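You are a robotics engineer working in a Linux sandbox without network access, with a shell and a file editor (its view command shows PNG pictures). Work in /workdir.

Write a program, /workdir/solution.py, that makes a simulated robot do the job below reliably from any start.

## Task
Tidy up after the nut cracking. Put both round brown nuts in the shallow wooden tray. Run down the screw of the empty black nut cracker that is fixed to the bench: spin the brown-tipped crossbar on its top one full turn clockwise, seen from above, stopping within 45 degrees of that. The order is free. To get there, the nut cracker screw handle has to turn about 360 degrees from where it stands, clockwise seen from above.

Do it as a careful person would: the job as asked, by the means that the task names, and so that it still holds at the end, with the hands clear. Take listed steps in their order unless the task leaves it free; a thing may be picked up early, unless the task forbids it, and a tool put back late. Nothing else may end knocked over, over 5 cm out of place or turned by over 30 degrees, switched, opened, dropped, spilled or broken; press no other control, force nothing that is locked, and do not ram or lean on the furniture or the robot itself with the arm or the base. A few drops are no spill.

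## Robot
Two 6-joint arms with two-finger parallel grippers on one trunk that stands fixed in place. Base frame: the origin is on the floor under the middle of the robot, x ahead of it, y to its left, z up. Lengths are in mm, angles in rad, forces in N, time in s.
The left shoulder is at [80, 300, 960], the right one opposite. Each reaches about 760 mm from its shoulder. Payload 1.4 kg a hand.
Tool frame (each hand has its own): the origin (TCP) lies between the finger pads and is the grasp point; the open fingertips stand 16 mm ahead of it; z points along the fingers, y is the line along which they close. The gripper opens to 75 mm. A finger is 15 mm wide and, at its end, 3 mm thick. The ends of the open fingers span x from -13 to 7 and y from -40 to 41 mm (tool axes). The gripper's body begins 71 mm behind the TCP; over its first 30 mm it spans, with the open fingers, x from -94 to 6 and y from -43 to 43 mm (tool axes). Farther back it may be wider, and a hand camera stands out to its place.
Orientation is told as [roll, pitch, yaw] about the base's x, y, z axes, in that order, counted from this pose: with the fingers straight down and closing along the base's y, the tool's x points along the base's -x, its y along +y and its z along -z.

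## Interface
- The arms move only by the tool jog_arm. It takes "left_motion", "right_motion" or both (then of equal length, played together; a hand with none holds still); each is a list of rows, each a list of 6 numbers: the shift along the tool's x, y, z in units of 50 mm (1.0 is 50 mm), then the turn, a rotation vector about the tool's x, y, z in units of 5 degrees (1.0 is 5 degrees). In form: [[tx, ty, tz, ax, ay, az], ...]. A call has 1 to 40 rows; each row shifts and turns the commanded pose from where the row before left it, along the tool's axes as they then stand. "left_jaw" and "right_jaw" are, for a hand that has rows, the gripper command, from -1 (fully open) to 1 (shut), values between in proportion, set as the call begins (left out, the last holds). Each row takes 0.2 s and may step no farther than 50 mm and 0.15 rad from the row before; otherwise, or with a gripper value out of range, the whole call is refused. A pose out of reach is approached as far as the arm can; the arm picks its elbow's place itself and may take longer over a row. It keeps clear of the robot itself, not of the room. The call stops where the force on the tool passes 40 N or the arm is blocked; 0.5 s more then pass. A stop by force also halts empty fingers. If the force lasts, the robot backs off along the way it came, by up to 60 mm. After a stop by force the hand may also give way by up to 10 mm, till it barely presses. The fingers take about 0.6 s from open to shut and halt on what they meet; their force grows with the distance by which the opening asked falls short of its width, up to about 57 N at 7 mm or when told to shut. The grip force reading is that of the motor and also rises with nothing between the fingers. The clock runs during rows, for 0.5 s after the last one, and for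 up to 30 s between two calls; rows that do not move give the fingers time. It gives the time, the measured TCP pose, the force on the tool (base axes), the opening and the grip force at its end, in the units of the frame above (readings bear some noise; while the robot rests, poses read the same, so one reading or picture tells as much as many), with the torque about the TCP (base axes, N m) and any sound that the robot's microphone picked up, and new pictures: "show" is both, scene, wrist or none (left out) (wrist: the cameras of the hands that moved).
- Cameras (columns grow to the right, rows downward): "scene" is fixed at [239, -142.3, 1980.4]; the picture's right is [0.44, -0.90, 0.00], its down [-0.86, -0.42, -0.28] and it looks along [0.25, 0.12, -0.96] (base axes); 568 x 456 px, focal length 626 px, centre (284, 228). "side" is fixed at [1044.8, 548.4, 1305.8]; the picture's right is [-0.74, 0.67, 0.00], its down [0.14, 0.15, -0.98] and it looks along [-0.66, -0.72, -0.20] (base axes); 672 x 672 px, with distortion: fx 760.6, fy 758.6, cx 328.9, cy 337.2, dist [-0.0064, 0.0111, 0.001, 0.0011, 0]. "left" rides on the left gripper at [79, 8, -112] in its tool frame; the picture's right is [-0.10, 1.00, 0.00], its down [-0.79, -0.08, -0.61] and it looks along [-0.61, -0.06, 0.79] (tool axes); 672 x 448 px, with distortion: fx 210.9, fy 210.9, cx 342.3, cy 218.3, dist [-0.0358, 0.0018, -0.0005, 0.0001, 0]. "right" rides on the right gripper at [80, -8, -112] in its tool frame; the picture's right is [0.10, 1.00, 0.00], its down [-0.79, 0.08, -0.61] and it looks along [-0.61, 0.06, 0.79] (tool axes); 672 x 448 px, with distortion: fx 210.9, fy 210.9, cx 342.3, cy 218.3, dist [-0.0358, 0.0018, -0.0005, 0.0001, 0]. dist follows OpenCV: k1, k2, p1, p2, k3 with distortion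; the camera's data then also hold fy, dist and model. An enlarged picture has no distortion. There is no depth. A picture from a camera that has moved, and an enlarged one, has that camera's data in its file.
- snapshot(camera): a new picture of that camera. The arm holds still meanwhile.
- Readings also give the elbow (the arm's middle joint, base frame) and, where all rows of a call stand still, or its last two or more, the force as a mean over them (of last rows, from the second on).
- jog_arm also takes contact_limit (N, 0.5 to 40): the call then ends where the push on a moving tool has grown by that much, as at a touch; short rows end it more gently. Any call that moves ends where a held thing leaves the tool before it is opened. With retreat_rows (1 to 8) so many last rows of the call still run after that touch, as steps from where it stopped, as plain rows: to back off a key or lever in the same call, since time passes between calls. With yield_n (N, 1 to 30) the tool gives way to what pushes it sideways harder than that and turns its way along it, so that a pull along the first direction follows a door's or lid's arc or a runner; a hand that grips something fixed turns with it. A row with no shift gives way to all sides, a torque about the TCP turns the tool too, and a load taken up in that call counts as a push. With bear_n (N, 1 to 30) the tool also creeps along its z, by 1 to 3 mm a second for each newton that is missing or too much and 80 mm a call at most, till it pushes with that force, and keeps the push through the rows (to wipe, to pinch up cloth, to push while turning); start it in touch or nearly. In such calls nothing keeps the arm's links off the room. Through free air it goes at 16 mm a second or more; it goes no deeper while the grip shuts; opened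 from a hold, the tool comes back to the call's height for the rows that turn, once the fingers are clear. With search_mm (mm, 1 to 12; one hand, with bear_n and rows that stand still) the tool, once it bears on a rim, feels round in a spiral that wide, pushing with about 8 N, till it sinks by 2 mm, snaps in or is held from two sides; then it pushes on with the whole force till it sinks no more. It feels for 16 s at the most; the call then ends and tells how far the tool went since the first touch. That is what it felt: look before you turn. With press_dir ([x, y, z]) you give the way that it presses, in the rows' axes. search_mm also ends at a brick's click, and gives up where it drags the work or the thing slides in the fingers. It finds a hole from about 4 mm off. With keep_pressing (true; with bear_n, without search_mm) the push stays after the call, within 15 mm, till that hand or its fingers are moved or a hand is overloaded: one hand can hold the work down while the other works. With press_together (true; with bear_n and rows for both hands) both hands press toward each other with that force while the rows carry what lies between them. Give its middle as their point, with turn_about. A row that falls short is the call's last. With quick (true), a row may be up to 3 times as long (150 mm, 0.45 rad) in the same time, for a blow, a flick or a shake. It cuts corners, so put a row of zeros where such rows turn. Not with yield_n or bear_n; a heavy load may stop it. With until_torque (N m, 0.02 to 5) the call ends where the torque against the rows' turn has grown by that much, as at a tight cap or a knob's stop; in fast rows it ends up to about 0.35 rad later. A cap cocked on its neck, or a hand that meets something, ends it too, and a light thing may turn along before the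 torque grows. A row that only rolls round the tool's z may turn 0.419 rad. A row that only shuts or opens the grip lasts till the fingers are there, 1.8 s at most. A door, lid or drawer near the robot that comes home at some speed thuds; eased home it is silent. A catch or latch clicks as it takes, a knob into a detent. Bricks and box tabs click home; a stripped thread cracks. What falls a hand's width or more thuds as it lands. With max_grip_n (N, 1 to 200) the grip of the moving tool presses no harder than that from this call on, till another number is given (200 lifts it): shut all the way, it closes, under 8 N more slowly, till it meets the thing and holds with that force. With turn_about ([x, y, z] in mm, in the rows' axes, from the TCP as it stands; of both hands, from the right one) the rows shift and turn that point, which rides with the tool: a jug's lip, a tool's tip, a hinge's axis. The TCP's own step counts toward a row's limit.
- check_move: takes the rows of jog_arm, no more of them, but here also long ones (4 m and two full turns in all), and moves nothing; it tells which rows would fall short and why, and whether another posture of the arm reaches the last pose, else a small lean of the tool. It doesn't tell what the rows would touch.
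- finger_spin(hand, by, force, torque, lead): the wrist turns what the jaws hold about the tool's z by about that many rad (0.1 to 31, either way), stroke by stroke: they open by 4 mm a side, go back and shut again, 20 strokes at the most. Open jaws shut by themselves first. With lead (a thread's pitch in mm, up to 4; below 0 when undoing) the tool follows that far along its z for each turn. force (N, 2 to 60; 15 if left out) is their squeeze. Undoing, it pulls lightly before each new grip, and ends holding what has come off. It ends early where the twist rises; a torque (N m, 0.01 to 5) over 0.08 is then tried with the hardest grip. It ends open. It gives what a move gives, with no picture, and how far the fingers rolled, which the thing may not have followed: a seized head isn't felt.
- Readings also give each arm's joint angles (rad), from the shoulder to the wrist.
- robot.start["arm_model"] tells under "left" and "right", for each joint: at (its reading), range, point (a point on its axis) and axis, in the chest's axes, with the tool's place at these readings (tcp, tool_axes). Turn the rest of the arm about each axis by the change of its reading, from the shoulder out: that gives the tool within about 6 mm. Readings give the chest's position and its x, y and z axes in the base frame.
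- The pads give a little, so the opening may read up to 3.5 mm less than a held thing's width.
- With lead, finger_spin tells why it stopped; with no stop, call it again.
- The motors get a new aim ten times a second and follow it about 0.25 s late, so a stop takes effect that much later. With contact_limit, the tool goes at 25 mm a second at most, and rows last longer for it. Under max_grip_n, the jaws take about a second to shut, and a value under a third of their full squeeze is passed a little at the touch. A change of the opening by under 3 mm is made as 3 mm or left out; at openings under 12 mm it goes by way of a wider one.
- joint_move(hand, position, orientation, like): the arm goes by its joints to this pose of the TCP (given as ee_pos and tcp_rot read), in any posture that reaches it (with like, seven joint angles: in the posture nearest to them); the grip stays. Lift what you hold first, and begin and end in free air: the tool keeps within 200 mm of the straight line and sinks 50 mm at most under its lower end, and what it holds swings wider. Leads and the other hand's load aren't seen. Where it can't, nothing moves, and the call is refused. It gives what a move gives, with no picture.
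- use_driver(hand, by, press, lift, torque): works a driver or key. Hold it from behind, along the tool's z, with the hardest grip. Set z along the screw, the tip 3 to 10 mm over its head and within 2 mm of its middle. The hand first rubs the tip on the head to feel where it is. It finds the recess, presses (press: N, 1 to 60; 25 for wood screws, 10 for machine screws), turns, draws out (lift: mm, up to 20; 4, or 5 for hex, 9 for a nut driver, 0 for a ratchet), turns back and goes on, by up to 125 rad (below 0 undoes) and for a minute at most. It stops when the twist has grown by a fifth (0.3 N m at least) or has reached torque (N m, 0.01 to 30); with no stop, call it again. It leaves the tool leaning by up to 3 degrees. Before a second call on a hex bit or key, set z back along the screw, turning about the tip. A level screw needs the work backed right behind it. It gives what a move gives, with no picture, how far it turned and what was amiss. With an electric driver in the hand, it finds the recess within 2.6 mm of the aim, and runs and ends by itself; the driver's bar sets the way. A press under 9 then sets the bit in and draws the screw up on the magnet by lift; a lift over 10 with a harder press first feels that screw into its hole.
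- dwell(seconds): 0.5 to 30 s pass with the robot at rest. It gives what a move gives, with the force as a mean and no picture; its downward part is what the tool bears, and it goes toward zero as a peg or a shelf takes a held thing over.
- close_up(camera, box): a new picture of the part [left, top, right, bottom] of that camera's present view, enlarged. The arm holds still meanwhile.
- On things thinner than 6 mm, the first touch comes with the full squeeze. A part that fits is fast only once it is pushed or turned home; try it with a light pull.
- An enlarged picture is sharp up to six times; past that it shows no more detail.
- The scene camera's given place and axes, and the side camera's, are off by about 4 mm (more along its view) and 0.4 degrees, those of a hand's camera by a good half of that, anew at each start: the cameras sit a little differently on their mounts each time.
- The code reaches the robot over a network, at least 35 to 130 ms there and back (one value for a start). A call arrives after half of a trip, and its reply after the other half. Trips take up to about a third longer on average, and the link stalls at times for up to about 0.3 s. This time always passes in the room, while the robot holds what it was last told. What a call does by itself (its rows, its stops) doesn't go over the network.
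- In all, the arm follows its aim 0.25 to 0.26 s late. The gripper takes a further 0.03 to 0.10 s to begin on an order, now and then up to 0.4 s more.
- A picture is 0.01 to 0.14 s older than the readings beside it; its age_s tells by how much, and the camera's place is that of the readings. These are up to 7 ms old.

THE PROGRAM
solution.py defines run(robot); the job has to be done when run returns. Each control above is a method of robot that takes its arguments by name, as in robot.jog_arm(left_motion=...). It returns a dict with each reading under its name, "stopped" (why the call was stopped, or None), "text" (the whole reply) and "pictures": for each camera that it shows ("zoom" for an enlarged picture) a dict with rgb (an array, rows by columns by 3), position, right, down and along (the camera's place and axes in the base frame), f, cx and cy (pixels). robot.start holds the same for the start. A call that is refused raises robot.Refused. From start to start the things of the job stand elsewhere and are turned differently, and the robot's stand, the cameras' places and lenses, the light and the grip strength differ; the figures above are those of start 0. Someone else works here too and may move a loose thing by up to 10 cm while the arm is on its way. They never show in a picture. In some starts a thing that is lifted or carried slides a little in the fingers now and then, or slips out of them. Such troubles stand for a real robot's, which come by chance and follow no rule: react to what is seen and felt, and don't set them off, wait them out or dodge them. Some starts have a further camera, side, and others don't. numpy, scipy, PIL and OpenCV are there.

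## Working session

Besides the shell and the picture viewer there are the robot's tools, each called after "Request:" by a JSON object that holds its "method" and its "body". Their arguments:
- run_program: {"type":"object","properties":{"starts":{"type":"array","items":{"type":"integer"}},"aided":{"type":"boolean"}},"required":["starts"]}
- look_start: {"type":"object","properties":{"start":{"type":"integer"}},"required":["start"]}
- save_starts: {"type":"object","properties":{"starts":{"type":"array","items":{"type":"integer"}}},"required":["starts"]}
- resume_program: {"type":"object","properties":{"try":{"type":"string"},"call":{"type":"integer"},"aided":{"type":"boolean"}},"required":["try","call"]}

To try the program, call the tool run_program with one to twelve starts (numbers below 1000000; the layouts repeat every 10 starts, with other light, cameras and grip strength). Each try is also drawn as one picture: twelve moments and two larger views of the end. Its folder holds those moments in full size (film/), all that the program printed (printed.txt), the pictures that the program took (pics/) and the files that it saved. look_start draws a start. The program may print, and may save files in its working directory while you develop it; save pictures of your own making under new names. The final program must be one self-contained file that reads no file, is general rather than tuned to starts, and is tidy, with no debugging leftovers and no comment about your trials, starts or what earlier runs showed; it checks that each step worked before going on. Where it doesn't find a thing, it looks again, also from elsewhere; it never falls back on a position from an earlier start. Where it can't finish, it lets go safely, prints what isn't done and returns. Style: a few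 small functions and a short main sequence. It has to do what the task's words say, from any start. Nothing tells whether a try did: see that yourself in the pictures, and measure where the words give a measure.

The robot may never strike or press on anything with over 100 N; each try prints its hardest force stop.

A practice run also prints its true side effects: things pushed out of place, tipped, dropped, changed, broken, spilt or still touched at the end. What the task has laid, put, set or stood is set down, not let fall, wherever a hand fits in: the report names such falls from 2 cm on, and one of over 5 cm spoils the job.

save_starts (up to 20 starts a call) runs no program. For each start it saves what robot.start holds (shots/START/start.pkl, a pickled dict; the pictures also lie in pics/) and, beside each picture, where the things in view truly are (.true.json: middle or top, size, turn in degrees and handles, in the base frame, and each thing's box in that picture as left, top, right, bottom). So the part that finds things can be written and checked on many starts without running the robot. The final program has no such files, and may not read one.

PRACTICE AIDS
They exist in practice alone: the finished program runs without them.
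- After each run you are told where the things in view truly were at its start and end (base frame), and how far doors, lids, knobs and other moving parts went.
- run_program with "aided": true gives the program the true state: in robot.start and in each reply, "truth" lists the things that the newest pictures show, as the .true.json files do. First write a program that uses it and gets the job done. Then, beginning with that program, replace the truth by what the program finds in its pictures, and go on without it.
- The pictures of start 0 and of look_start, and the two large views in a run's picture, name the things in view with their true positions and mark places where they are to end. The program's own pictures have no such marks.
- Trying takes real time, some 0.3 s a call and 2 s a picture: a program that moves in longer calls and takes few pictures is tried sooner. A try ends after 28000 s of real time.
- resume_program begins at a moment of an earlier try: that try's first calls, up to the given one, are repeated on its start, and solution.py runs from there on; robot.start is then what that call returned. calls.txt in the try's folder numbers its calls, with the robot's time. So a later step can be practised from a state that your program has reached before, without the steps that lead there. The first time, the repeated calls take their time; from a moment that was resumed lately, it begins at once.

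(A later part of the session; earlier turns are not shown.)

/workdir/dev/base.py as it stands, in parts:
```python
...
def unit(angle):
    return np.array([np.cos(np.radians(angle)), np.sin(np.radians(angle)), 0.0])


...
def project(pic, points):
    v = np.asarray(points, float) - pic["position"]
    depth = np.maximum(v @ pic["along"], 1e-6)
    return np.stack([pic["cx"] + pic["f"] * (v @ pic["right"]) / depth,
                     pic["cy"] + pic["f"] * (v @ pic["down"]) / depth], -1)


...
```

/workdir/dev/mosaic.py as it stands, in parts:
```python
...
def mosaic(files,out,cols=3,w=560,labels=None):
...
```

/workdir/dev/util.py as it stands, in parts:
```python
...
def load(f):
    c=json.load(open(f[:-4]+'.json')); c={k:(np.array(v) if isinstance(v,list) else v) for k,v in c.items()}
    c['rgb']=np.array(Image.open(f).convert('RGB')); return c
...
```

Request:
{"method": "run_program", "body": {"starts": [33,43,63,17,41,46,48,55,67,12,20,44], "aided": true}}

```text
start 33: the program ran to its end; ended at 26 s after 36 calls; force stops 0; side effects: none; picture: runs/007_start33/film.png
truly, at the start (base frame, mm): macadamia nut middle [369.0, 291.0, 891.0], turned 141.0 degrees; nut tray middle [475.0, 503.0, 892.0], turned -66.0 degrees; macadamia nut middle [437.0, 255.0, 891.0], turned -136.0 degrees; nut cracker screw handle middle [500.0, 350.0, 1035.0], turned to 45.0 degrees (shut 0.0, open 900.0); nut cracker screw foot middle [500.0, 350.0, 947.0], slid to 1.0 (shut -1.0, open 21.0); inverter mute button middle [676.0, -315.0, 785.0], slid to -0.0 (shut 0.0, open 3.0); inverter power switch middle [675.0, -260.0, 784.0], turned to 24.0 degrees (shut 0.0, open 24.0); rechargeable battery middle [450.0, 671.0, 887.0], turned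 -95.0 degrees; rechargeable battery middle [450.0, 711.0, 887.0], turned -82.0 degrees; rechargeable battery middle [450.0, 751.0, 887.0], turned -96.0 degrees; wind-up lantern switch middle [594.0, 550.0, 920.0], slid to -0.0 (shut 0.0, open 3.0); meter enter key middle [746.0, -254.0, 1071.0], slid to -0.0 (shut 0.0, open 3.0); meter zero key middle [746.0, -220.0, 1071.0], slid to -0.0 (shut 0.0, open 3.0); meter clear key middle [746.0, -186.0, 1071.0], slid to -0.0 (shut 0.0, open 3.0); meter nine key middle [746.0, -254.0, 1104.0], slid to -0.0 (shut 0.0, open 3.0); meter eight key middle [746.0, -220.0, 1104.0], slid to -0.0 (shut 0.0, open 3.0)
truly, at the end (base frame, mm): macadamia nut middle [369.0, 291.0, 891.0], turned 141.0 degrees; nut tray middle [475.0, 503.0, 892.0], turned -66.0 degrees; macadamia nut middle [437.0, 255.0, 891.0], turned -136.0 degrees; nut cracker screw handle middle [500.0, 350.0, 1035.0], turned to 45.0 degrees (shut 0.0, open 900.0); nut cracker screw foot middle [500.0, 350.0, 947.0], slid to 1.0 (shut -1.0, open 21.0); wind-up lantern crank middle [650.0, 464.0, 990.0], turned to -0.0 degrees (shut 0.0, open 360.0); wind-up lantern switch middle [594.0, 550.0, 920.0], slid to -0.0 (shut 0.0, open 3.0); rechargeable battery middle [450.0, 671.0, 887.0], turned -95.0 degrees; wind-up lantern middle [650.0, 550.0, 1002.0], turned -90.0 degrees; inverter mute button middle [676.0, -315.0, 785.0], slid to -0.0 (shut 0.0, open 3.0); inverter power switch middle [675.0, -260.0, 784.0], turned to 24.0 degrees (shut 0.0, open 24.0)
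truly, parts that move: nut cracker screw handle turns from 0 (shut) to 900 (open) degrees: 45 at the start, 45 to 45 on the way, 45 at the end; nut cracker screw foot slides from -1 (shut) to 21 (open) mm: 1 at the start, 1 to 1 on the way, 1 at the end; inverter mute button slides from 0 (shut) to 3 (open) mm: -0 at the start, -0 to -0 on the way, -0 at the end; inverter power switch turns from 0 (shut) to 24 (open) degrees: 24 at the start, 24 to 24 on the way, 24 at the end; wind-up lantern switch slides from 0 (shut) to 3 (open) mm: -0 at the start, -0 to -0 on the way, -0 at the end; meter enter key slides from 0 (shut) to 3 (open) mm: -0 at the start, -0 to -0 on the way, -0 at the end; meter zero key slides from 0 (shut) to 3 (open) mm: -0 at the start, -0 to -0 on the way, -0 at the end; meter clear key slides from 0 (shut) to 3 (open) mm: -0 at the start, -0 to -0 on the way, -0 at the end

start 43: the program ran to its end; ended at 24 s after 36 calls; force stops 0; side effects: none; picture: runs/007_start43/film.png
truly, at the start (base frame, mm): macadamia nut middle [369.0, 291.0, 891.0], turned 141.0 degrees; nut tray middle [475.0, 503.0, 892.0], turned -66.0 degrees; macadamia nut middle [437.0, 255.0, 891.0], turned -136.0 degrees; nut cracker screw handle middle [500.0, 350.0, 1035.0], turned to 45.0 degrees (shut 0.0, open 900.0); inverter mute button middle [676.0, -315.0, 785.0], slid to -0.0 (shut 0.0, open 3.0); inverter power switch middle [675.0, -260.0, 784.0], turned to 24.0 degrees (shut 0.0, open 24.0); nut cracker screw foot middle [500.0, 350.0, 947.0], slid to 1.0 (shut -1.0, open 21.0); rechargeable battery middle [450.0, 671.0, 887.0], turned -95.0 degrees; rechargeable battery middle [450.0, 711.0, 887.0], turned -82.0 degrees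; rechargeable battery middle [450.0, 751.0, 887.0], turned -96.0 degrees; wind-up lantern switch middle [594.0, 550.0, 920.0], slid to -0.0 (shut 0.0, open 3.0); meter enter key middle [746.0, -254.0, 1071.0], slid to -0.0 (shut 0.0, open 3.0); meter zero key middle [746.0, -220.0, 1071.0], slid to -0.0 (shut 0.0, open 3.0); meter clear key middle [746.0, -186.0, 1071.0], slid to -0.0 (shut 0.0, open 3.0); meter nine key middle [746.0, -254.0, 1104.0], slid to -0.0 (shut 0.0, open 3.0); wind-up lantern crank middle [650.0, 464.0, 990.0], turned to -0.0 degrees (shut 0.0, open 360.0)
truly, at the end (base frame, mm): macadamia nut middle [369.0, 291.0, 891.0], turned 141.0 degrees; nut tray middle [475.0, 503.0, 892.0], turned -66.0 degrees; macadamia nut middle [437.0, 255.0, 891.0], turned -136.0 degrees; nut cracker screw handle middle [500.0, 350.0, 1035.0], turned to 45.0 degrees (shut 0.0, open 900.0); nut cracker screw foot middle [500.0, 350.0, 947.0], slid to 1.0 (shut -1.0, open 21.0); wind-up lantern crank middle [650.0, 464.0, 990.0], turned to -0.0 degrees (shut 0.0, open 360.0); wind-up lantern switch middle [594.0, 550.0, 920.0], slid to -0.0 (shut 0.0, open 3.0); rechargeable battery middle [450.0, 671.0, 887.0], turned -95.0 degrees; wind-up lantern middle [650.0, 550.0, 1002.0], turned -90.0 degrees; inverter mute button middle [676.0, -315.0, 785.0], slid to -0.0 (shut 0.0, open 3.0); inverter power switch middle [675.0, -260.0, 784.0], turned to 24.0 degrees (shut 0.0, open 24.0)
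truly, parts that move: nut cracker screw handle turns from 0 (shut) to 900 (open) degrees: 45 at the start, 45 to 45 on the way, 45 at the end; inverter mute button slides from 0 (shut) to 3 (open) mm: -0 at the start, -0 to -0 on the way, -0 at the end; inverter power switch turns from 0 (shut) to 24 (open) degrees: 24 at the start, 24 to 24 on the way, 24 at the end; nut cracker screw foot slides from -1 (shut) to 21 (open) mm: 1 at the start, 1 to 1 on the way, 1 at the end; wind-up lantern switch slides from 0 (shut) to 3 (open) mm: -0 at the start, -0 to -0 on the way, -0 at the end; meter enter key slides from 0 (shut) to 3 (open) mm: -0 at the start, -0 to -0 on the way, -0 at the end; meter zero key slides from 0 (shut) to 3 (open) mm: -0 at the start, -0 to -0 on the way, -0 at the end; meter clear key slides from 0 (shut) to 3 (open) mm: -0 at the start, -0 to -0 on the way, -0 at the end

start 63: the program ran to its end; ended at 25 s after 36 calls; force stops 0; side effects: none; picture: runs/007_start63/film.png
truly, at the start (base frame, mm): macadamia nut middle [369.0, 291.0, 891.0], turned 141.0 degrees; nut tray middle [475.0, 503.0, 892.0], turned -66.0 degrees; macadamia nut middle [437.0, 255.0, 891.0], turned -136.0 degrees; nut cracker screw handle middle [500.0, 350.0, 1035.0], turned to 45.0 degrees (shut 0.0, open 900.0); inverter mute button middle [676.0, -315.0, 785.0], slid to -0.0 (shut 0.0, open 3.0); inverter power switch middle [675.0, -260.0, 784.0], turned to 24.0 degrees (shut 0.0, open 24.0); nut cracker screw foot middle [500.0, 350.0, 947.0], slid to 1.0 (shut -1.0, open 21.0); rechargeable battery middle [450.0, 671.0, 887.0], turned -95.0 degrees; rechargeable battery middle [450.0, 711.0, 887.0], turned -82.0 degrees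; rechargeable battery middle [450.0, 751.0, 887.0], turned -96.0 degrees; wind-up lantern switch middle [594.0, 550.0, 920.0], slid to -0.0 (shut 0.0, open 3.0); meter enter key middle [746.0, -254.0, 1071.0], slid to -0.0 (shut 0.0, open 3.0); meter zero key middle [746.0, -220.0, 1071.0], slid to -0.0 (shut 0.0, open 3.0); meter clear key middle [746.0, -186.0, 1071.0], slid to -0.0 (shut 0.0, open 3.0); meter nine key middle [746.0, -254.0, 1104.0], slid to -0.0 (shut 0.0, open 3.0); wind-up lantern crank middle [650.0, 464.0, 990.0], turned to -0.0 degrees (shut 0.0, open 360.0)
truly, at the end (base frame, mm): macadamia nut middle [369.0, 291.0, 891.0], turned 141.0 degrees; nut tray middle [475.0, 503.0, 892.0], turned -66.0 degrees; macadamia nut middle [437.0, 255.0, 891.0], turned -136.0 degrees; nut cracker screw handle middle [500.0, 350.0, 1035.0], turned to 45.0 degrees (shut 0.0, open 900.0); nut cracker screw foot middle [500.0, 350.0, 947.0], slid to 1.0 (shut -1.0, open 21.0); wind-up lantern crank middle [650.0, 464.0, 990.0], turned to -0.0 degrees (shut 0.0, open 360.0); wind-up lantern switch middle [594.0, 550.0, 920.0], slid to -0.0 (shut 0.0, open 3.0); rechargeable battery middle [450.0, 671.0, 887.0], turned -95.0 degrees; wind-up lantern middle [650.0, 550.0, 1002.0], turned -90.0 degrees; inverter mute button middle [676.0, -315.0, 785.0], slid to -0.0 (shut 0.0, open 3.0); inverter power switch middle [675.0, -260.0, 784.0], turned to 24.0 degrees (shut 0.0, open 24.0)
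truly, parts that move: nut cracker screw handle turns from 0 (shut) to 900 (open) degrees: 45 at the start, 45 to 45 on the way, 45 at the end; inverter mute button slides from 0 (shut) to 3 (open) mm: -0 at the start, -0 to -0 on the way, -0 at the end; inverter power switch turns from 0 (shut) to 24 (open) degrees: 24 at the start, 24 to 24 on the way, 24 at the end; nut cracker screw foot slides from -1 (shut) to 21 (open) mm: 1 at the start, 1 to 1 on the way, 1 at the end; wind-up lantern switch slides from 0 (shut) to 3 (open) mm: -0 at the start, -0 to -0 on the way, -0 at the end; meter enter key slides from 0 (shut) to 3 (open) mm: -0 at the start, -0 to -0 on the way, -0 at the end; meter zero key slides from 0 (shut) to 3 (open) mm: -0 at the start, -0 to -0 on the way, -0 at the end; meter clear key slides from 0 (shut) to 3 (open) mm: -0 at the start, -0 to -0 on the way, -0 at the end

start 17: the program ran to its end; ended at 37 s after 36 calls; force stops 0; side effects: none; picture: runs/007_start17/film.png
truly, at the start (base frame, mm): macadamia nut middle [624.0, -13.0, 891.0], turned 138.0 degrees; nut tray middle [683.0, 129.0, 892.0], turned -108.0 degrees; macadamia nut middle [650.0, -117.0, 891.0], turned -137.0 degrees; nut cracker screw handle middle [707.0, -71.0, 1035.0], turned to 45.0 degrees (shut 0.0, open 900.0); inverter power switch middle [399.0, -625.0, 784.0], turned to 24.0 degrees (shut 0.0, open 24.0); inverter mute button middle [362.0, -666.0, 785.0], slid to -0.0 (shut 0.0, open 3.0); meter clear key middle [502.0, -624.0, 1071.0], slid to -0.0 (shut 0.0, open 3.0); nut cracker screw foot middle [707.0, -71.0, 947.0], slid to 1.0 (shut -1.0, open 21.0); meter zero key middle [478.0, -648.0, 1071.0], slid to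 -0.0 (shut 0.0, open 3.0); meter seven key middle [502.0, -624.0, 1104.0], slid to -0.0 (shut 0.0, open 3.0); meter eight key middle [478.0, -648.0, 1104.0], slid to -0.0 (shut 0.0, open 3.0); meter enter key middle [454.0, -672.0, 1071.0], slid to -0.0 (shut 0.0, open 3.0); meter four key middle [502.0, -624.0, 1137.0], slid to -0.0 (shut 0.0, open 3.0); meter nine key middle [454.0, -672.0, 1104.0], slid to -0.0 (shut 0.0, open 3.0); meter five key middle [478.0, -648.0, 1137.0], slid to -0.0 (shut 0.0, open 3.0); meter one key middle [502.0, -624.0, 1170.0], slid to -0.0 (shut 0.0, open 3.0)
truly, at the end (base frame, mm): macadamia nut middle [624.0, -13.0, 891.0], turned 138.0 degrees; nut tray middle [683.0, 129.0, 892.0], turned -108.0 degrees; macadamia nut middle [650.0, -117.0, 891.0], turned -137.0 degrees; nut cracker screw handle middle [707.0, -71.0, 1035.0], turned to 45.0 degrees (shut 0.0, open 900.0); meter clear key middle [502.0, -624.0, 1071.0], slid to -0.0 (shut 0.0, open 3.0); meter seven key middle [502.0, -624.0, 1104.0], slid to -0.0 (shut 0.0, open 3.0); meter zero key middle [478.0, -648.0, 1071.0], slid to -0.0 (shut 0.0, open 3.0); meter four key middle [502.0, -624.0, 1137.0], slid to -0.0 (shut 0.0, open 3.0); meter eight key middle [478.0, -648.0, 1104.0], slid to -0.0 (shut 0.0, open 3.0); meter enter key middle [454.0, -672.0, 1071.0], slid to -0.0 (shut 0.0, open 3.0); meter five key middle [478.0, -648.0, 1137.0], slid to -0.0 (shut 0.0, open 3.0); meter one key middle [502.0, -624.0, 1170.0], slid to -0.0 (shut 0.0, open 3.0); meter nine key middle [454.0, -672.0, 1104.0], slid to -0.0 (shut 0.0, open 3.0); inverter power switch middle [399.0, -625.0, 784.0], turned to 24.0 degrees (shut 0.0, open 24.0); meter two key middle [478.0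, -648.0, 1170.0], slid to -0.0 (shut 0.0, open 3.0); meter six key middle [454.0, -672.0, 1137.0], slid to -0.0 (shut 0.0, open 3.0)
truly, parts that move: nut cracker screw handle turns from 0 (shut) to 900 (open) degrees: 45 at the start, 45 to 45 on the way, 45 at the end; inverter power switch turns from 0 (shut) to 24 (open) degrees: 24 at the start, 24 to 24 on the way, 24 at the end; inverter mute button slides from 0 (shut) to 3 (open) mm: -0 at the start, -0 to -0 on the way, -0 at the end; meter clear key slides from 0 (shut) to 3 (open) mm: -0 at the start, -0 to -0 on the way, -0 at the end; nut cracker screw foot slides from -1 (shut) to 21 (open) mm: 1 at the start, 1 to 1 on the way, 1 at the end; meter zero key slides from 0 (shut) to 3 (open) mm: -0 at the start, -0 to -0 on the way, -0 at the end; meter seven key slides from 0 (shut) to 3 (open) mm: -0 at the start, -0 to -0 on the way, -0 at the end; meter eight key slides from 0 (shut) to 3 (open) mm: -0 at the start, -0 to -0 on the way, -0 at the end

start 41: the program ran to its end; ended at 37 s after 36 calls; force stops 0; side effects: none; picture: runs/007_start41/film.png
truly, at the start (base frame, mm): macadamia nut middle [631.0, -9.0, 891.0], turned 95.0 degrees; nut tray middle [683.0, 137.0, 892.0], turned -2.0 degrees; macadamia nut middle [585.0, -105.0, 891.0], turned 159.0 degrees; nut cracker screw handle middle [700.0, 0.0, 1035.0], turned to 45.0 degrees (shut 0.0, open 900.0); rechargeable battery middle [650.0, 404.0, 887.0], turned -95.0 degrees; rechargeable battery middle [650.0, 444.0, 887.0], turned -82.0 degrees; rechargeable battery middle [650.0, 484.0, 887.0], turned -96.0 degrees; empty drink can middle [570.0, 660.0, 937.0], turned 166.0 degrees; wind-up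 lantern switch middle [794.0, 200.0, 920.0], slid to -0.0 (shut 0.0, open 3.0); nut cracker screw foot middle [700.0, 0.0, 947.0], slid to 1.0 (shut -1.0, open 21.0); battery charger middle [820.0, 400.0, 895.0], turned -90.0 degrees; empty drink can middle [670.0, 650.0, 937.0], turned -112.0 degrees
truly, at the end (base frame, mm): macadamia nut middle [631.0, -9.0, 891.0], turned 95.0 degrees; nut tray middle [683.0, 137.0, 892.0], turned -2.0 degrees; macadamia nut middle [585.0, -105.0, 891.0], turned 159.0 degrees; nut cracker screw handle middle [700.0, 0.0, 1035.0], turned to 45.0 degrees (shut 0.0, open 900.0); rechargeable battery middle [650.0, 404.0, 887.0], turned -95.0 degrees; rechargeable battery middle [650.0, 444.0, 887.0], turned -82.0 degrees; rechargeable battery middle [650.0, 484.0, 887.0], turned -96.0 degrees
truly, parts that move: nut cracker screw handle turns from 0 (shut) to 900 (open) degrees: 45 at the start, 45 to 45 on the way, 45 at the end; wind-up lantern switch slides from 0 (shut) to 3 (open) mm: -0 at the start, -0 to -0 on the way, -0 at the end; nut cracker screw foot slides from -1 (shut) to 21 (open) mm: 1 at the start, 1 to 1 on the way, 1 at the end; wind-up lantern crank turns from 0 (shut) to 360 (open) degrees: -0 at the start, -0 to -0 on the way, -0 at the end; bottom second spares cabinet drawer slides from 0 (shut) to 125 (open) mm: 0 at the start, 0 to 0 on the way, 0 at the end; bottom left spares cabinet drawer slides from 0 (shut) to 125 (open) mm: 0 at the start, 0 to 0 on the way, 0 at the end; bottom third spares cabinet drawer slides from 0 (shut) to 125 (open) mm: 0 at the start, 0 to 0 on the way, 0 at the end

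start 46: the program ran to its end; ended at 36 s after 36 calls; force stops 0; side effects: none; picture: runs/007_start46/film.png
truly, at the start (base frame, mm): macadamia nut middle [606.0, 2.0, 891.0], turned 38.0 degrees; nut tray middle [597.0, 256.0, 892.0], turned -59.0 degrees; macadamia nut middle [572.0, -150.0, 891.0], turned -2.0 degrees; nut cracker screw handle middle [700.0, -100.0, 1035.0], turned to 45.0 degrees (shut 0.0, open 900.0); rechargeable battery middle [650.0, 394.0, 887.0], turned -95.0 degrees; rechargeable battery middle [650.0, 434.0, 887.0], turned -82.0 degrees; rechargeable battery middle [650.0, 474.0, 887.0], turned -96.0 degrees; empty drink can middle [570.0, 560.0, 937.0], turned 166.0 degrees; nut cracker screw foot middle [700.0, -100.0, 947.0], slid to 1.0 (shut -1.0, open 21.0); empty drink can middle [670.0, 550.0, 937.0], turned -112.0 degrees; battery charger middle [820.0, 300.0, 895.0], turned -90.0 degrees; wind-up lantern switch middle [794.0, 100.0, 920.0], slid to -0.0 (shut 0.0, open 3.0)
truly, at the end (base frame, mm): macadamia nut middle [606.0, 2.0, 891.0], turned 38.0 degrees; nut tray middle [597.0, 256.0, 892.0], turned -59.0 degrees; macadamia nut middle [572.0, -150.0, 891.0], turned -2.0 degrees; nut cracker screw handle middle [700.0, -100.0, 1035.0], turned to 45.0 degrees (shut 0.0, open 900.0); empty drink can middle [570.0, 560.0, 937.0], turned 166.0 degrees; rechargeable battery middle [650.0, 394.0, 887.0], turned -95.0 degrees; rechargeable battery middle [650.0, 434.0, 887.0], turned -82.0 degrees; rechargeable battery middle [650.0, 474.0, 887.0], turned -96.0 degrees
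truly, parts that move: nut cracker screw handle turns from 0 (shut) to 900 (open) degrees: 45 at the start, 45 to 45 on the way, 45 at the end; nut cracker screw foot slides from -1 (shut) to 21 (open) mm: 1 at the start, 1 to 1 on the way, 1 at the end; wind-up lantern switch slides from 0 (shut) to 3 (open) mm: -0 at the start, -0 to -0 on the way, -0 at the end; wind-up lantern crank turns from 0 (shut) to 360 (open) degrees: -0 at the start, -0 to -0 on the way, -0 at the end; bottom third spares cabinet drawer slides from 0 (shut) to 125 (open) mm: 0 at the start, 0 to 0 on the way, 0 at the end; bottom second spares cabinet drawer slides from 0 (shut) to 125 (open) mm: 0 at the start, 0 to 0 on the way, 0 at the end; bottom right spares cabinet drawer slides from 0 (shut) to 125 (open) mm: 0 at the start, 0 to 0 on the way, 0 at the end

start 48: the program ran to its end; ended at 34 s after 36 calls; force stops 0; side effects: none; picture: runs/007_start48/film.png
truly, at the start (base frame, mm): macadamia nut middle [473.0, -174.0, 891.0], turned -33.0 degrees; nut tray middle [631.0, 54.0, 892.0], turned -58.0 degrees; macadamia nut middle [487.0, -36.0, 891.0], turned 116.0 degrees; nut cracker screw handle middle [601.0, -106.0, 1035.0], turned to 45.0 degrees (shut 0.0, open 900.0); nut cracker screw foot middle [601.0, -106.0, 947.0], slid to 1.0 (shut -1.0, open 21.0); rechargeable battery middle [756.0, 120.0, 887.0], turned -140.0 degrees; rechargeable battery middle [784.0, 148.0, 887.0], turned -127.0 degrees; rechargeable battery middle [812.0, 176.0, 887.0], turned -141.0 degrees; wind-up lantern crank middle [788.0, -132.0, 990.0], turned to -0.0 degrees (shut 0.0, open 360.0)
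truly, at the end (base frame, mm): macadamia nut middle [473.0, -174.0, 891.0], turned -33.0 degrees; nut tray middle [631.0, 54.0, 892.0], turned -58.0 degrees; macadamia nut middle [487.0, -36.0, 891.0], turned 116.0 degrees; nut cracker screw handle middle [601.0, -106.0, 1035.0], turned to 45.0 degrees (shut 0.0, open 900.0); nut cracker screw foot middle [601.0, -106.0, 947.0], slid to 1.0 (shut -1.0, open 21.0)
truly, parts that move: nut cracker screw handle turns from 0 (shut) to 900 (open) degrees: 45 at the start, 45 to 45 on the way, 45 at the end; nut cracker screw foot slides from -1 (shut) to 21 (open) mm: 1 at the start, 1 to 1 on the way, 1 at the end; wind-up lantern crank turns from 0 (shut) to 360 (open) degrees: -0 at the start, -0 to -0 on the way, -0 at the end; wind-up lantern switch slides from 0 (shut) to 3 (open) mm: -0 at the start, -0 to -0 on the way, -0 at the end; bottom right spares cabinet drawer slides from 0 (shut) to 125 (open) mm: 0 at the start, 0 to 0 on the way, 0 at the end; bottom third spares cabinet drawer slides from 0 (shut) to 125 (open) mm: 0 at the start, 0 to 0 on the way, 0 at the end; bottom second spares cabinet drawer slides from 0 (shut) to 125 (open) mm: 0 at the start, 0 to 0 on the way, 0 at the end; third right spares cabinet drawer slides from 0 (shut) to 125 (open) mm: 0 at the start, 0 to 0 on the way, 0 at the end

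start 55: the program ran to its end; ended at 32 s after 36 calls; force stops 0; side effects: none; picture: runs/007_start55/film.png
truly, at the start (base frame, mm): macadamia nut middle [563.0, -144.0, 891.0], turned -13.0 degrees; nut tray middle [684.0, -42.0, 892.0], turned -50.0 degrees; macadamia nut middle [502.0, -74.0, 891.0], turned -5.0 degrees; nut cracker screw handle middle [636.0, -212.0, 1035.0], turned to 45.0 degrees (shut 0.0, open 900.0); nut cracker screw foot middle [636.0, -212.0, 947.0], slid to 1.0 (shut -1.0, open 21.0)
truly, at the end (base frame, mm): macadamia nut middle [563.0, -144.0, 891.0], turned -13.0 degrees; nut tray middle [684.0, -42.0, 892.0], turned -50.0 degrees; macadamia nut middle [502.0, -74.0, 891.0], turned -5.0 degrees; nut cracker screw handle middle [636.0, -212.0, 1035.0], turned to 51.6 degrees (shut 0.0, open 900.0); nut cracker screw foot middle [636.0, -212.0, 947.0], slid to 1.1 (shut -1.0, open 21.0)
truly, parts that move: nut cracker screw handle turns from 0 (shut) to 900 (open) degrees: 45 at the start, 45 to 53 on the way, 51.6 at the end; nut cracker screw foot slides from -1 (shut) to 21 (open) mm: 1 at the start, 1 to 1.2 on the way, 1.1 at the end; wind-up lantern crank turns from 0 (shut) to 360 (open) degrees: -0 at the start, -0 to -0 on the way, -0 at the end; wind-up lantern switch slides from 0 (shut) to 3 (open) mm: -0 at the start, -0 to -0 on the way, -0 at the end; bottom third spares cabinet drawer slides from 0 (shut) to 125 (open) mm: 0 at the start, 0 to 0 on the way, 0 at the end; bottom right spares cabinet drawer slides from 0 (shut) to 125 (open) mm: 0 at the start, 0 to 0 on the way, 0 at the end; bottom second spares cabinet drawer slides from 0 (shut) to 125 (open) mm: 0 at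 the start, 0 to 0 on the way, 0 at the end; third third spares cabinet drawer slides from 0 (shut) to 125 (open) mm: 0 at the start, 0 to 0 on the way, 0 at the end

start 67: the program ran to its end; ended at 40 s after 36 calls; force stops 0; side effects: none; picture: runs/007_start67/film.png
truly, at the start (base frame, mm): macadamia nut middle [624.0, -13.0, 891.0], turned 138.0 degrees; nut tray middle [683.0, 129.0, 892.0], turned -108.0 degrees; macadamia nut middle [650.0, -117.0, 891.0], turned -137.0 degrees; nut cracker screw handle middle [707.0, -71.0, 1035.0], turned to 45.0 degrees (shut 0.0, open 900.0); inverter power switch middle [399.0, -625.0, 784.0], turned to 24.0 degrees (shut 0.0, open 24.0); nut cracker screw foot middle [707.0, -71.0, 947.0], slid to 1.0 (shut -1.0, open 21.0); meter clear key middle [502.0, -624.0, 1071.0], slid to -0.0 (shut 0.0, open 3.0); meter zero key middle [478.0, -648.0, 1071.0], slid to -0.0 (shut 0.0, open 3.0); meter seven key middle [502.0, -624.0, 1104.0], slid to -0.0 (shut 0.0, open 3.0); meter eight key middle [478.0, -648.0, 1104.0], slid to -0.0 (shut 0.0, open 3.0); meter enter key middle [454.0, -672.0, 1071.0], slid to -0.0 (shut 0.0, open 3.0); meter four key middle [502.0, -624.0, 1137.0], slid to -0.0 (shut 0.0, open 3.0); meter nine key middle [454.0, -672.0, 1104.0], slid to -0.0 (shut 0.0, open 3.0); meter five key middle [478.0, -648.0, 1137.0], slid to -0.0 (shut 0.0, open 3.0); meter one key middle [502.0, -624.0, 1170.0], slid to -0.0 (shut 0.0, open 3.0)
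truly, at the end (base frame, mm): macadamia nut middle [624.0, -13.0, 891.0], turned 138.0 degrees; nut tray middle [683.0, 129.0, 892.0], turned -108.0 degrees; macadamia nut middle [650.0, -117.0, 891.0], turned -137.0 degrees; nut cracker screw handle middle [707.0, -71.0, 1035.0], turned to 45.0 degrees (shut 0.0, open 900.0); meter clear key middle [502.0, -624.0, 1071.0], slid to -0.0 (shut 0.0, open 3.0); meter seven key middle [502.0, -624.0, 1104.0], slid to -0.0 (shut 0.0, open 3.0); meter zero key middle [478.0, -648.0, 1071.0], slid to -0.0 (shut 0.0, open 3.0); meter eight key middle [478.0, -648.0, 1104.0], slid to -0.0 (shut 0.0, open 3.0); meter four key middle [502.0, -624.0, 1137.0], slid to -0.0 (shut 0.0, open 3.0); meter enter key middle [454.0, -672.0, 1071.0], slid to -0.0 (shut 0.0, open 3.0); meter five key middle [478.0, -648.0, 1137.0], slid to -0.0 (shut 0.0, open 3.0); inverter power switch middle [399.0, -625.0, 784.0], turned to 24.0 degrees (shut 0.0, open 24.0); meter nine key middle [454.0, -672.0, 1104.0], slid to -0.0 (shut 0.0, open 3.0); meter one key middle [502.0, -624.0, 1170.0], slid to -0.0 (shut 0.0, open 3.0); meter two key middle [478.0, -648.0, 1170.0], slid to -0.0 (shut 0.0, open 3.0); meter six key middle [454.0, -672.0, 1137.0], slid to -0.0 (shut 0.0, open 3.0)
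truly, parts that move: nut cracker screw handle turns from 0 (shut) to 900 (open) degrees: 45 at the start, 45 to 45 on the way, 45 at the end; inverter power switch turns from 0 (shut) to 24 (open) degrees: 24 at the start, 24 to 24 on the way, 24 at the end; nut cracker screw foot slides from -1 (shut) to 21 (open) mm: 1 at the start, 1 to 1 on the way, 1 at the end; meter clear key slides from 0 (shut) to 3 (open) mm: -0 at the start, -0 to -0 on the way, -0 at the end; meter zero key slides from 0 (shut) to 3 (open) mm: -0 at the start, -0 to -0 on the way, -0 at the end; meter seven key slides from 0 (shut) to 3 (open) mm: -0 at the start, -0 to -0 on the way, -0 at the end; meter eight key slides from 0 (shut) to 3 (open) mm: -0 at the start, -0 to -0 on the way, -0 at the end; meter enter key slides from 0 (shut) to 3 (open) mm: -0 at the start, -0 to -0 on the way, -0 at the end

start 12: the program ran to its end; ended at 28 s after 36 calls; force stops 0; side effects: none; picture: runs/007_start12/film.png
truly, at the start (base frame, mm): macadamia nut middle [448.0, -114.0, 891.0], turned -96.0 degrees; nut tray middle [588.0, 35.0, 892.0], turned 59.0 degrees; macadamia nut middle [421.0, -203.0, 891.0], turned 123.0 degrees; nut cracker screw handle middle [601.0, -177.0, 1035.0], turned to 45.0 degrees (shut 0.0, open 900.0); nut cracker screw foot middle [601.0, -177.0, 947.0], slid to 1.0 (shut -1.0, open 21.0); rechargeable battery middle [751.0, 45.0, 887.0], turned -140.0 degrees; inverter power switch middle [293.0, -732.0, 784.0], turned to 24.0 degrees (shut 0.0, open 24.0); rechargeable battery middle [780.0, 73.0, 887.0], turned -127.0 degrees
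truly, at the end (base frame, mm): macadamia nut middle [448.0, -114.0, 891.0], turned -96.0 degrees; nut tray middle [588.0, 35.0, 892.0], turned 59.0 degrees; macadamia nut middle [421.0, -203.0, 891.0], turned 123.0 degrees; nut cracker screw handle middle [601.0, -177.0, 1035.0], turned to 45.0 degrees (shut 0.0, open 900.0); nut cracker screw foot middle [601.0, -177.0, 947.0], slid to 1.0 (shut -1.0, open 21.0); meter clear key middle [396.0, -730.0, 1071.0], slid to -0.0 (shut 0.0, open 3.0)
truly, parts that move: nut cracker screw handle turns from 0 (shut) to 900 (open) degrees: 45 at the start, 45 to 45 on the way, 45 at the end; nut cracker screw foot slides from -1 (shut) to 21 (open) mm: 1 at the start, 1 to 1 on the way, 1 at the end; inverter power switch turns from 0 (shut) to 24 (open) degrees: 24 at the start, 24 to 24 on the way, 24 at the end; meter clear key slides from 0 (shut) to 3 (open) mm: -0 at the start, -0 to -0 on the way, -0 at the end; wind-up lantern crank turns from 0 (shut) to 360 (open) degrees: -0 at the start, -0 to -0 on the way, -0 at the end; wind-up lantern switch slides from 0 (shut) to 3 (open) mm: -0 at the start, -0 to -0 on the way, -0 at the end; bottom third spares cabinet drawer slides from 0 (shut) to 125 (open) mm: 0 at the start, 0 to 0 on the way, 0 at the end; bottom right spares cabinet drawer slides from 0 (shut) to 125 (open) mm: 0 at the start, 0 to 0 on the way, 0 at the end

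start 20: the program ran to its end; ended at 32 s after 36 calls; force stops 0; side effects: none; picture: runs/007_start20/film.png
truly, at the start (base frame, mm): macadamia nut middle [518.0, -223.0, 891.0], turned -173.0 degrees; nut tray middle [558.0, -19.0, 892.0], turned 164.0 degrees; macadamia nut middle [478.0, -125.0, 891.0], turned -121.0 degrees; nut cracker screw handle middle [636.0, -141.0, 1035.0], turned to 45.0 degrees (shut 0.0, open 900.0); nut cracker screw foot middle [636.0, -141.0, 947.0], slid to 1.0 (shut -1.0, open 21.0); inverter power switch middle [328.0, -696.0, 784.0], turned to 24.0 degrees (shut 0.0, open 24.0); rechargeable battery middle [777.0, 70.0, 887.0], turned -140.0 degrees
truly, at the end (base frame, mm): macadamia nut middle [518.0, -223.0, 891.0], turned -173.0 degrees; nut tray middle [558.0, -19.0, 892.0], turned 164.0 degrees; macadamia nut middle [478.0, -125.0, 891.0], turned -121.0 degrees; nut cracker screw handle middle [636.0, -141.0, 1035.0], turned to 45.0 degrees (shut 0.0, open 900.0); nut cracker screw foot middle [636.0, -141.0, 947.0], slid to 1.0 (shut -1.0, open 21.0); meter clear key middle [432.0, -695.0, 1071.0], slid to -0.0 (shut 0.0, open 3.0); meter seven key middle [432.0, -695.0, 1104.0], slid to -0.0 (shut 0.0, open 3.0)
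truly, parts that move: nut cracker screw handle turns from 0 (shut) to 900 (open) degrees: 45 at the start, 45 to 45 on the way, 45 at the end; nut cracker screw foot slides from -1 (shut) to 21 (open) mm: 1 at the start, 1 to 1 on the way, 1 at the end; inverter power switch turns from 0 (shut) to 24 (open) degrees: 24 at the start, 24 to 24 on the way, 24 at the end; wind-up lantern crank turns from 0 (shut) to 360 (open) degrees: -0 at the start, -0 to -0 on the way, -0 at the end; bottom right spares cabinet drawer slides from 0 (shut) to 125 (open) mm: 0 at the start, 0 to 0 on the way, 0 at the end; wind-up lantern switch slides from 0 (shut) to 3 (open) mm: -0 at the start, -0 to -0 on the way, -0 at the end; bottom third spares cabinet drawer slides from 0 (shut) to 125 (open) mm: 0 at the start, 0 to 0 on the way, 0 at the end; bottom second spares cabinet drawer slides from 0 (shut) to 125 (open) mm: 0 at the start, 0 to 0 on the way, 0 at the end

start 44: the program ran to its end; ended at 30 s after 36 calls; force stops 0; side effects: none; picture: runs/007_start44/film.png
truly, at the start (base frame, mm): macadamia nut middle [469.0, -20.0, 891.0], turned 133.0 degrees; nut tray middle [651.0, 0.0, 892.0], turned -15.0 degrees; macadamia nut middle [475.0, -186.0, 891.0], turned -94.0 degrees; nut cracker screw handle middle [566.0, -141.0, 1035.0], turned to 45.0 degrees (shut 0.0, open 900.0); nut cracker screw foot middle [566.0, -141.0, 947.0], slid to 1.0 (shut -1.0, open 21.0); meter clear key middle [361.0, -695.0, 1071.0], slid to -0.0 (shut 0.0, open 3.0)
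truly, at the end (base frame, mm): macadamia nut middle [469.0, -20.0, 891.0], turned 133.0 degrees; nut tray middle [651.0, 0.0, 892.0], turned -15.0 degrees; macadamia nut middle [475.0, -186.0, 891.0], turned -94.0 degrees; nut cracker screw handle middle [566.0, -141.0, 1035.0], turned to 45.0 degrees (shut 0.0, open 900.0); nut cracker screw foot middle [566.0, -141.0, 947.0], slid to 1.0 (shut -1.0, open 21.0); meter clear key middle [361.0, -695.0, 1071.0], slid to -0.0 (shut 0.0, open 3.0); meter seven key middle [361.0, -695.0, 1104.0], slid to -0.0 (shut 0.0, open 3.0); meter four key middle [361.0, -695.0, 1137.0], slid to -0.0 (shut 0.0, open 3.0); meter zero key middle [337.0, -719.0, 1071.0], slid to -0.0 (shut 0.0, open 3.0); meter one key middle [361.0, -695.0, 1170.0], slid to -0.0 (shut 0.0, open 3.0); meter eight key middle [337.0, -719.0, 1104.0], slid to -0.0 (shut 0.0, open 3.0); meter five key middle [337.0, -719.0, 1137.0], slid to -0.0 (shut 0.0, open 3.0); bottom right spares cabinet drawer middle [597.0, -407.0, 1329.0], slid to 0.0 (shut 0.0, open 125.0); meter enter key middle [313.0, -743.0, 1071.0], slid to -0.0 (shut 0.0, open 3.0)
truly, parts that move: nut cracker screw handle turns from 0 (shut) to 900 (open) degrees: 45 at the start, 45 to 45 on the way, 45 at the end; nut cracker screw foot slides from -1 (shut) to 21 (open) mm: 1 at the start, 1 to 1 on the way, 1 at the end; meter clear key slides from 0 (shut) to 3 (open) mm: -0 at the start, -0 to -0 on the way, -0 at the end; meter seven key slides from 0 (shut) to 3 (open) mm: -0 at the start, -0 to -0 on the way, -0 at the end; meter four key slides from 0 (shut) to 3 (open) mm: -0 at the start, -0 to -0 on the way, -0 at the end; meter zero key slides from 0 (shut) to 3 (open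) mm: -0 at the start, -0 to -0 on the way, -0 at the end; meter one key slides from 0 (shut) to 3 (open) mm: -0 at the start, -0 to -0 on the way, -0 at the end; meter eight key slides from 0 (shut) to 3 (open) mm: -0 at the start, -0 to -0 on the way, -0 at the end
```

```bash
cd /workdir/dev; cat > data.py <<'E'
import glob,pickle,numpy as np
def sets():
    for f in sorted(glob.glob('/workdir/runs/00[67]_start*/data.pkl')):
        d=pickle.load(open(f,'rb')); d['s']=int(f.split('start')[1].split('/')[0]); T=d['truth']
        d['nuts']=[np.array(t['centre']) for t in T if t['name']=='macadamia nut']
        d['hub']=[np.array(t['centre']) for t in T if 'screw handle' in t['name']][0]
        d['tray']=[t for t in T if t['name']=='nut tray'][0]
        d['yaw']=0 if d['s']%10 in(1,3,6) else -45
        yield d
E
python3 - <<'E'
from base import *; from data import *; from mosaic import mosaic
ims=[];F=[]
def col(pic,P,r=3):
    u,v=project(pic,P).astype(int); return np.median(pic['rgb'][v-r:v+r+1,u-r:u+r+1].reshape(-1,3),0)
def ft(c): return f"{c.astype(int)} rg={np.log(c[0]/c[1]):.2f} gb={np.log(c[1]/c[2]):.2f}"
for d in sets():
    p=d['pano']; 
    w=col(p,d['hub']*[1,1,0]+[0,0,880]+unit(d['yaw']+180)*150+unit(d['yaw']+90)*50,20)
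    print(d['s'],'wood',ft(w),'| nut',ft(col(p,d['nuts'][0],10)),'| tip',ft(col(p,d['hub']+unit(d['yaw']+45)*55,6)),'| cup',ft(col(p,d['hub']-[0,0,135]+unit(d['yaw']+180)*25,6)),'| hand nut',ft(col(d['views'][1]['zoom'],d['nuts'][0],25)))
    u,v=project(p,(d['hub']+d['tray']['centre']+d['nuts'][0]+d['nuts'][1])/4).astype(int)
    c=p['rgb'][max(0,v-330):v+330,max(0,u-330):u+330]
    ims.append(c)
    L=np.log(cv2.GaussianBlur(c.astype(np.float32),(0,0),1)+2)
    F.append(np.clip((L[...,0]-L[...,1])*300,0,255).astype(np.uint8)[...,None].repeat(3,2))
mosaic(ims,'../pics/m0.png',5,360); mosaic(F,'../pics/m1.png',5,360)
E
```

```text
1 wood [154 121  82] rg=0.24 gb=0.39 | nut [75 46 27] rg=0.49 gb=0.53 | tip [83 57 42] rg=0.38 gb=0.31 | cup [44 44 42] rg=0.00 gb=0.05 | hand nut [57 33 17] rg=0.55 gb=0.66
3 wood [181 142  96] rg=0.24 gb=0.39 | nut [90 55 36] rg=0.49 gb=0.42 | tip [90 57 36] rg=0.46 gb=0.46 | cup [43 41 39] rg=0.05 gb=0.05 | hand nut [86 55 37] rg=0.45 gb=0.40
12 wood [172 127  80] rg=0.30 gb=0.46 | nut [106  63  39] rg=0.52 gb=0.48 | tip [108  69  46] rg=0.45 gb=0.41 | cup [60 55 50] rg=0.09 gb=0.10 | hand nut [93 60 43] rg=0.44 gb=0.33
17 wood [86 63 39] rg=0.31 gb=0.48 | nut [53 34 20] rg=0.44 gb=0.53 | tip [128  96  63] rg=0.29 gb=0.42 | cup [43 41 39] rg=0.05 gb=0.05 | hand nut [44 25 11] rg=0.57 gb=0.82
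20 wood [136  98  64] rg=0.33 gb=0.43 | nut [73 43 28] rg=0.53 gb=0.43 | tip [74 45 30] rg=0.50 gb=0.41 | cup [38 33 32] rg=0.14 gb=0.03 | hand nut [71 41 25] rg=0.55 gb=0.49
33 wood [188 153 111] rg=0.21 gb=0.32 | nut [110  78  58] rg=0.34 gb=0.30 | tip [93 70 54] rg=0.28 gb=0.26 | cup [57 54 53] rg=0.05 gb=0.02 | hand nut [89 62 50] rg=0.36 gb=0.22
41 wood [190 159 120] rg=0.18 gb=0.28 | nut [117  82  61] rg=0.36 gb=0.30 | tip [101  77  54] rg=0.27 gb=0.35 | cup [58 57 60] rg=0.02 gb=-0.05 | hand nut [80 47 27] rg=0.53 gb=0.55
43 wood [142 110  83] rg=0.26 gb=0.28 | nut [94 72 63] rg=0.27 gb=0.13 | tip [81 59 52] rg=0.32 gb=0.13 | cup [34 33 33] rg=0.03 gb=0.00 | hand nut [82 54 42] rg=0.42 gb=0.25
44 wood [133  95  61] rg=0.34 gb=0.44 | nut [96 62 43] rg=0.44 gb=0.37 | tip [84 53 34] rg=0.46 gb=0.44 | cup [30 26 24] rg=0.14 gb=0.08 | hand nut [51 29 13] rg=0.56 gb=0.80
46 wood [140 103  69] rg=0.31 gb=0.40 | nut [85 51 37] rg=0.51 gb=0.32 | tip [81 51 36] rg=0.46 gb=0.35 | cup [39 36 34] rg=0.08 gb=0.06 | hand nut [64 36 21] rg=0.58 gb=0.54
48 wood [223 167 115] rg=0.29 gb=0.37 | nut [119  71  46] rg=0.52 gb=0.43 | tip [112  69  47] rg=0.48 gb=0.38 | cup [61 55 54] rg=0.10 gb=0.02 | hand nut [88 66 45] rg=0.29 gb=0.38
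55 wood [163 136  98] rg=0.18 gb=0.33 | nut [89 59 42] rg=0.41 gb=0.34 | tip [87 60 41] rg=0.37 gb=0.38 | cup [47 47 48] rg=0.00 gb=-0.02 | hand nut [73 45 26] rg=0.48 gb=0.55
63 wood [193 150 101] rg=0.25 gb=0.40 | nut [142 106  73] rg=0.29 gb=0.37 | tip [92 57 36] rg=0.48 gb=0.46 | cup [48 45 43] rg=0.06 gb=0.05 | hand nut [91 58 42] rg=0.45 gb=0.32
67 wood [103  73  47] rg=0.34 gb=0.44 | nut [72 42 27] rg=0.54 gb=0.44 | tip [77 46 31] rg=0.52 gb=0.39 | cup [34 30 27] rg=0.13 gb=0.11 | hand nut [48 29 15] rg=0.50 gb=0.66
```

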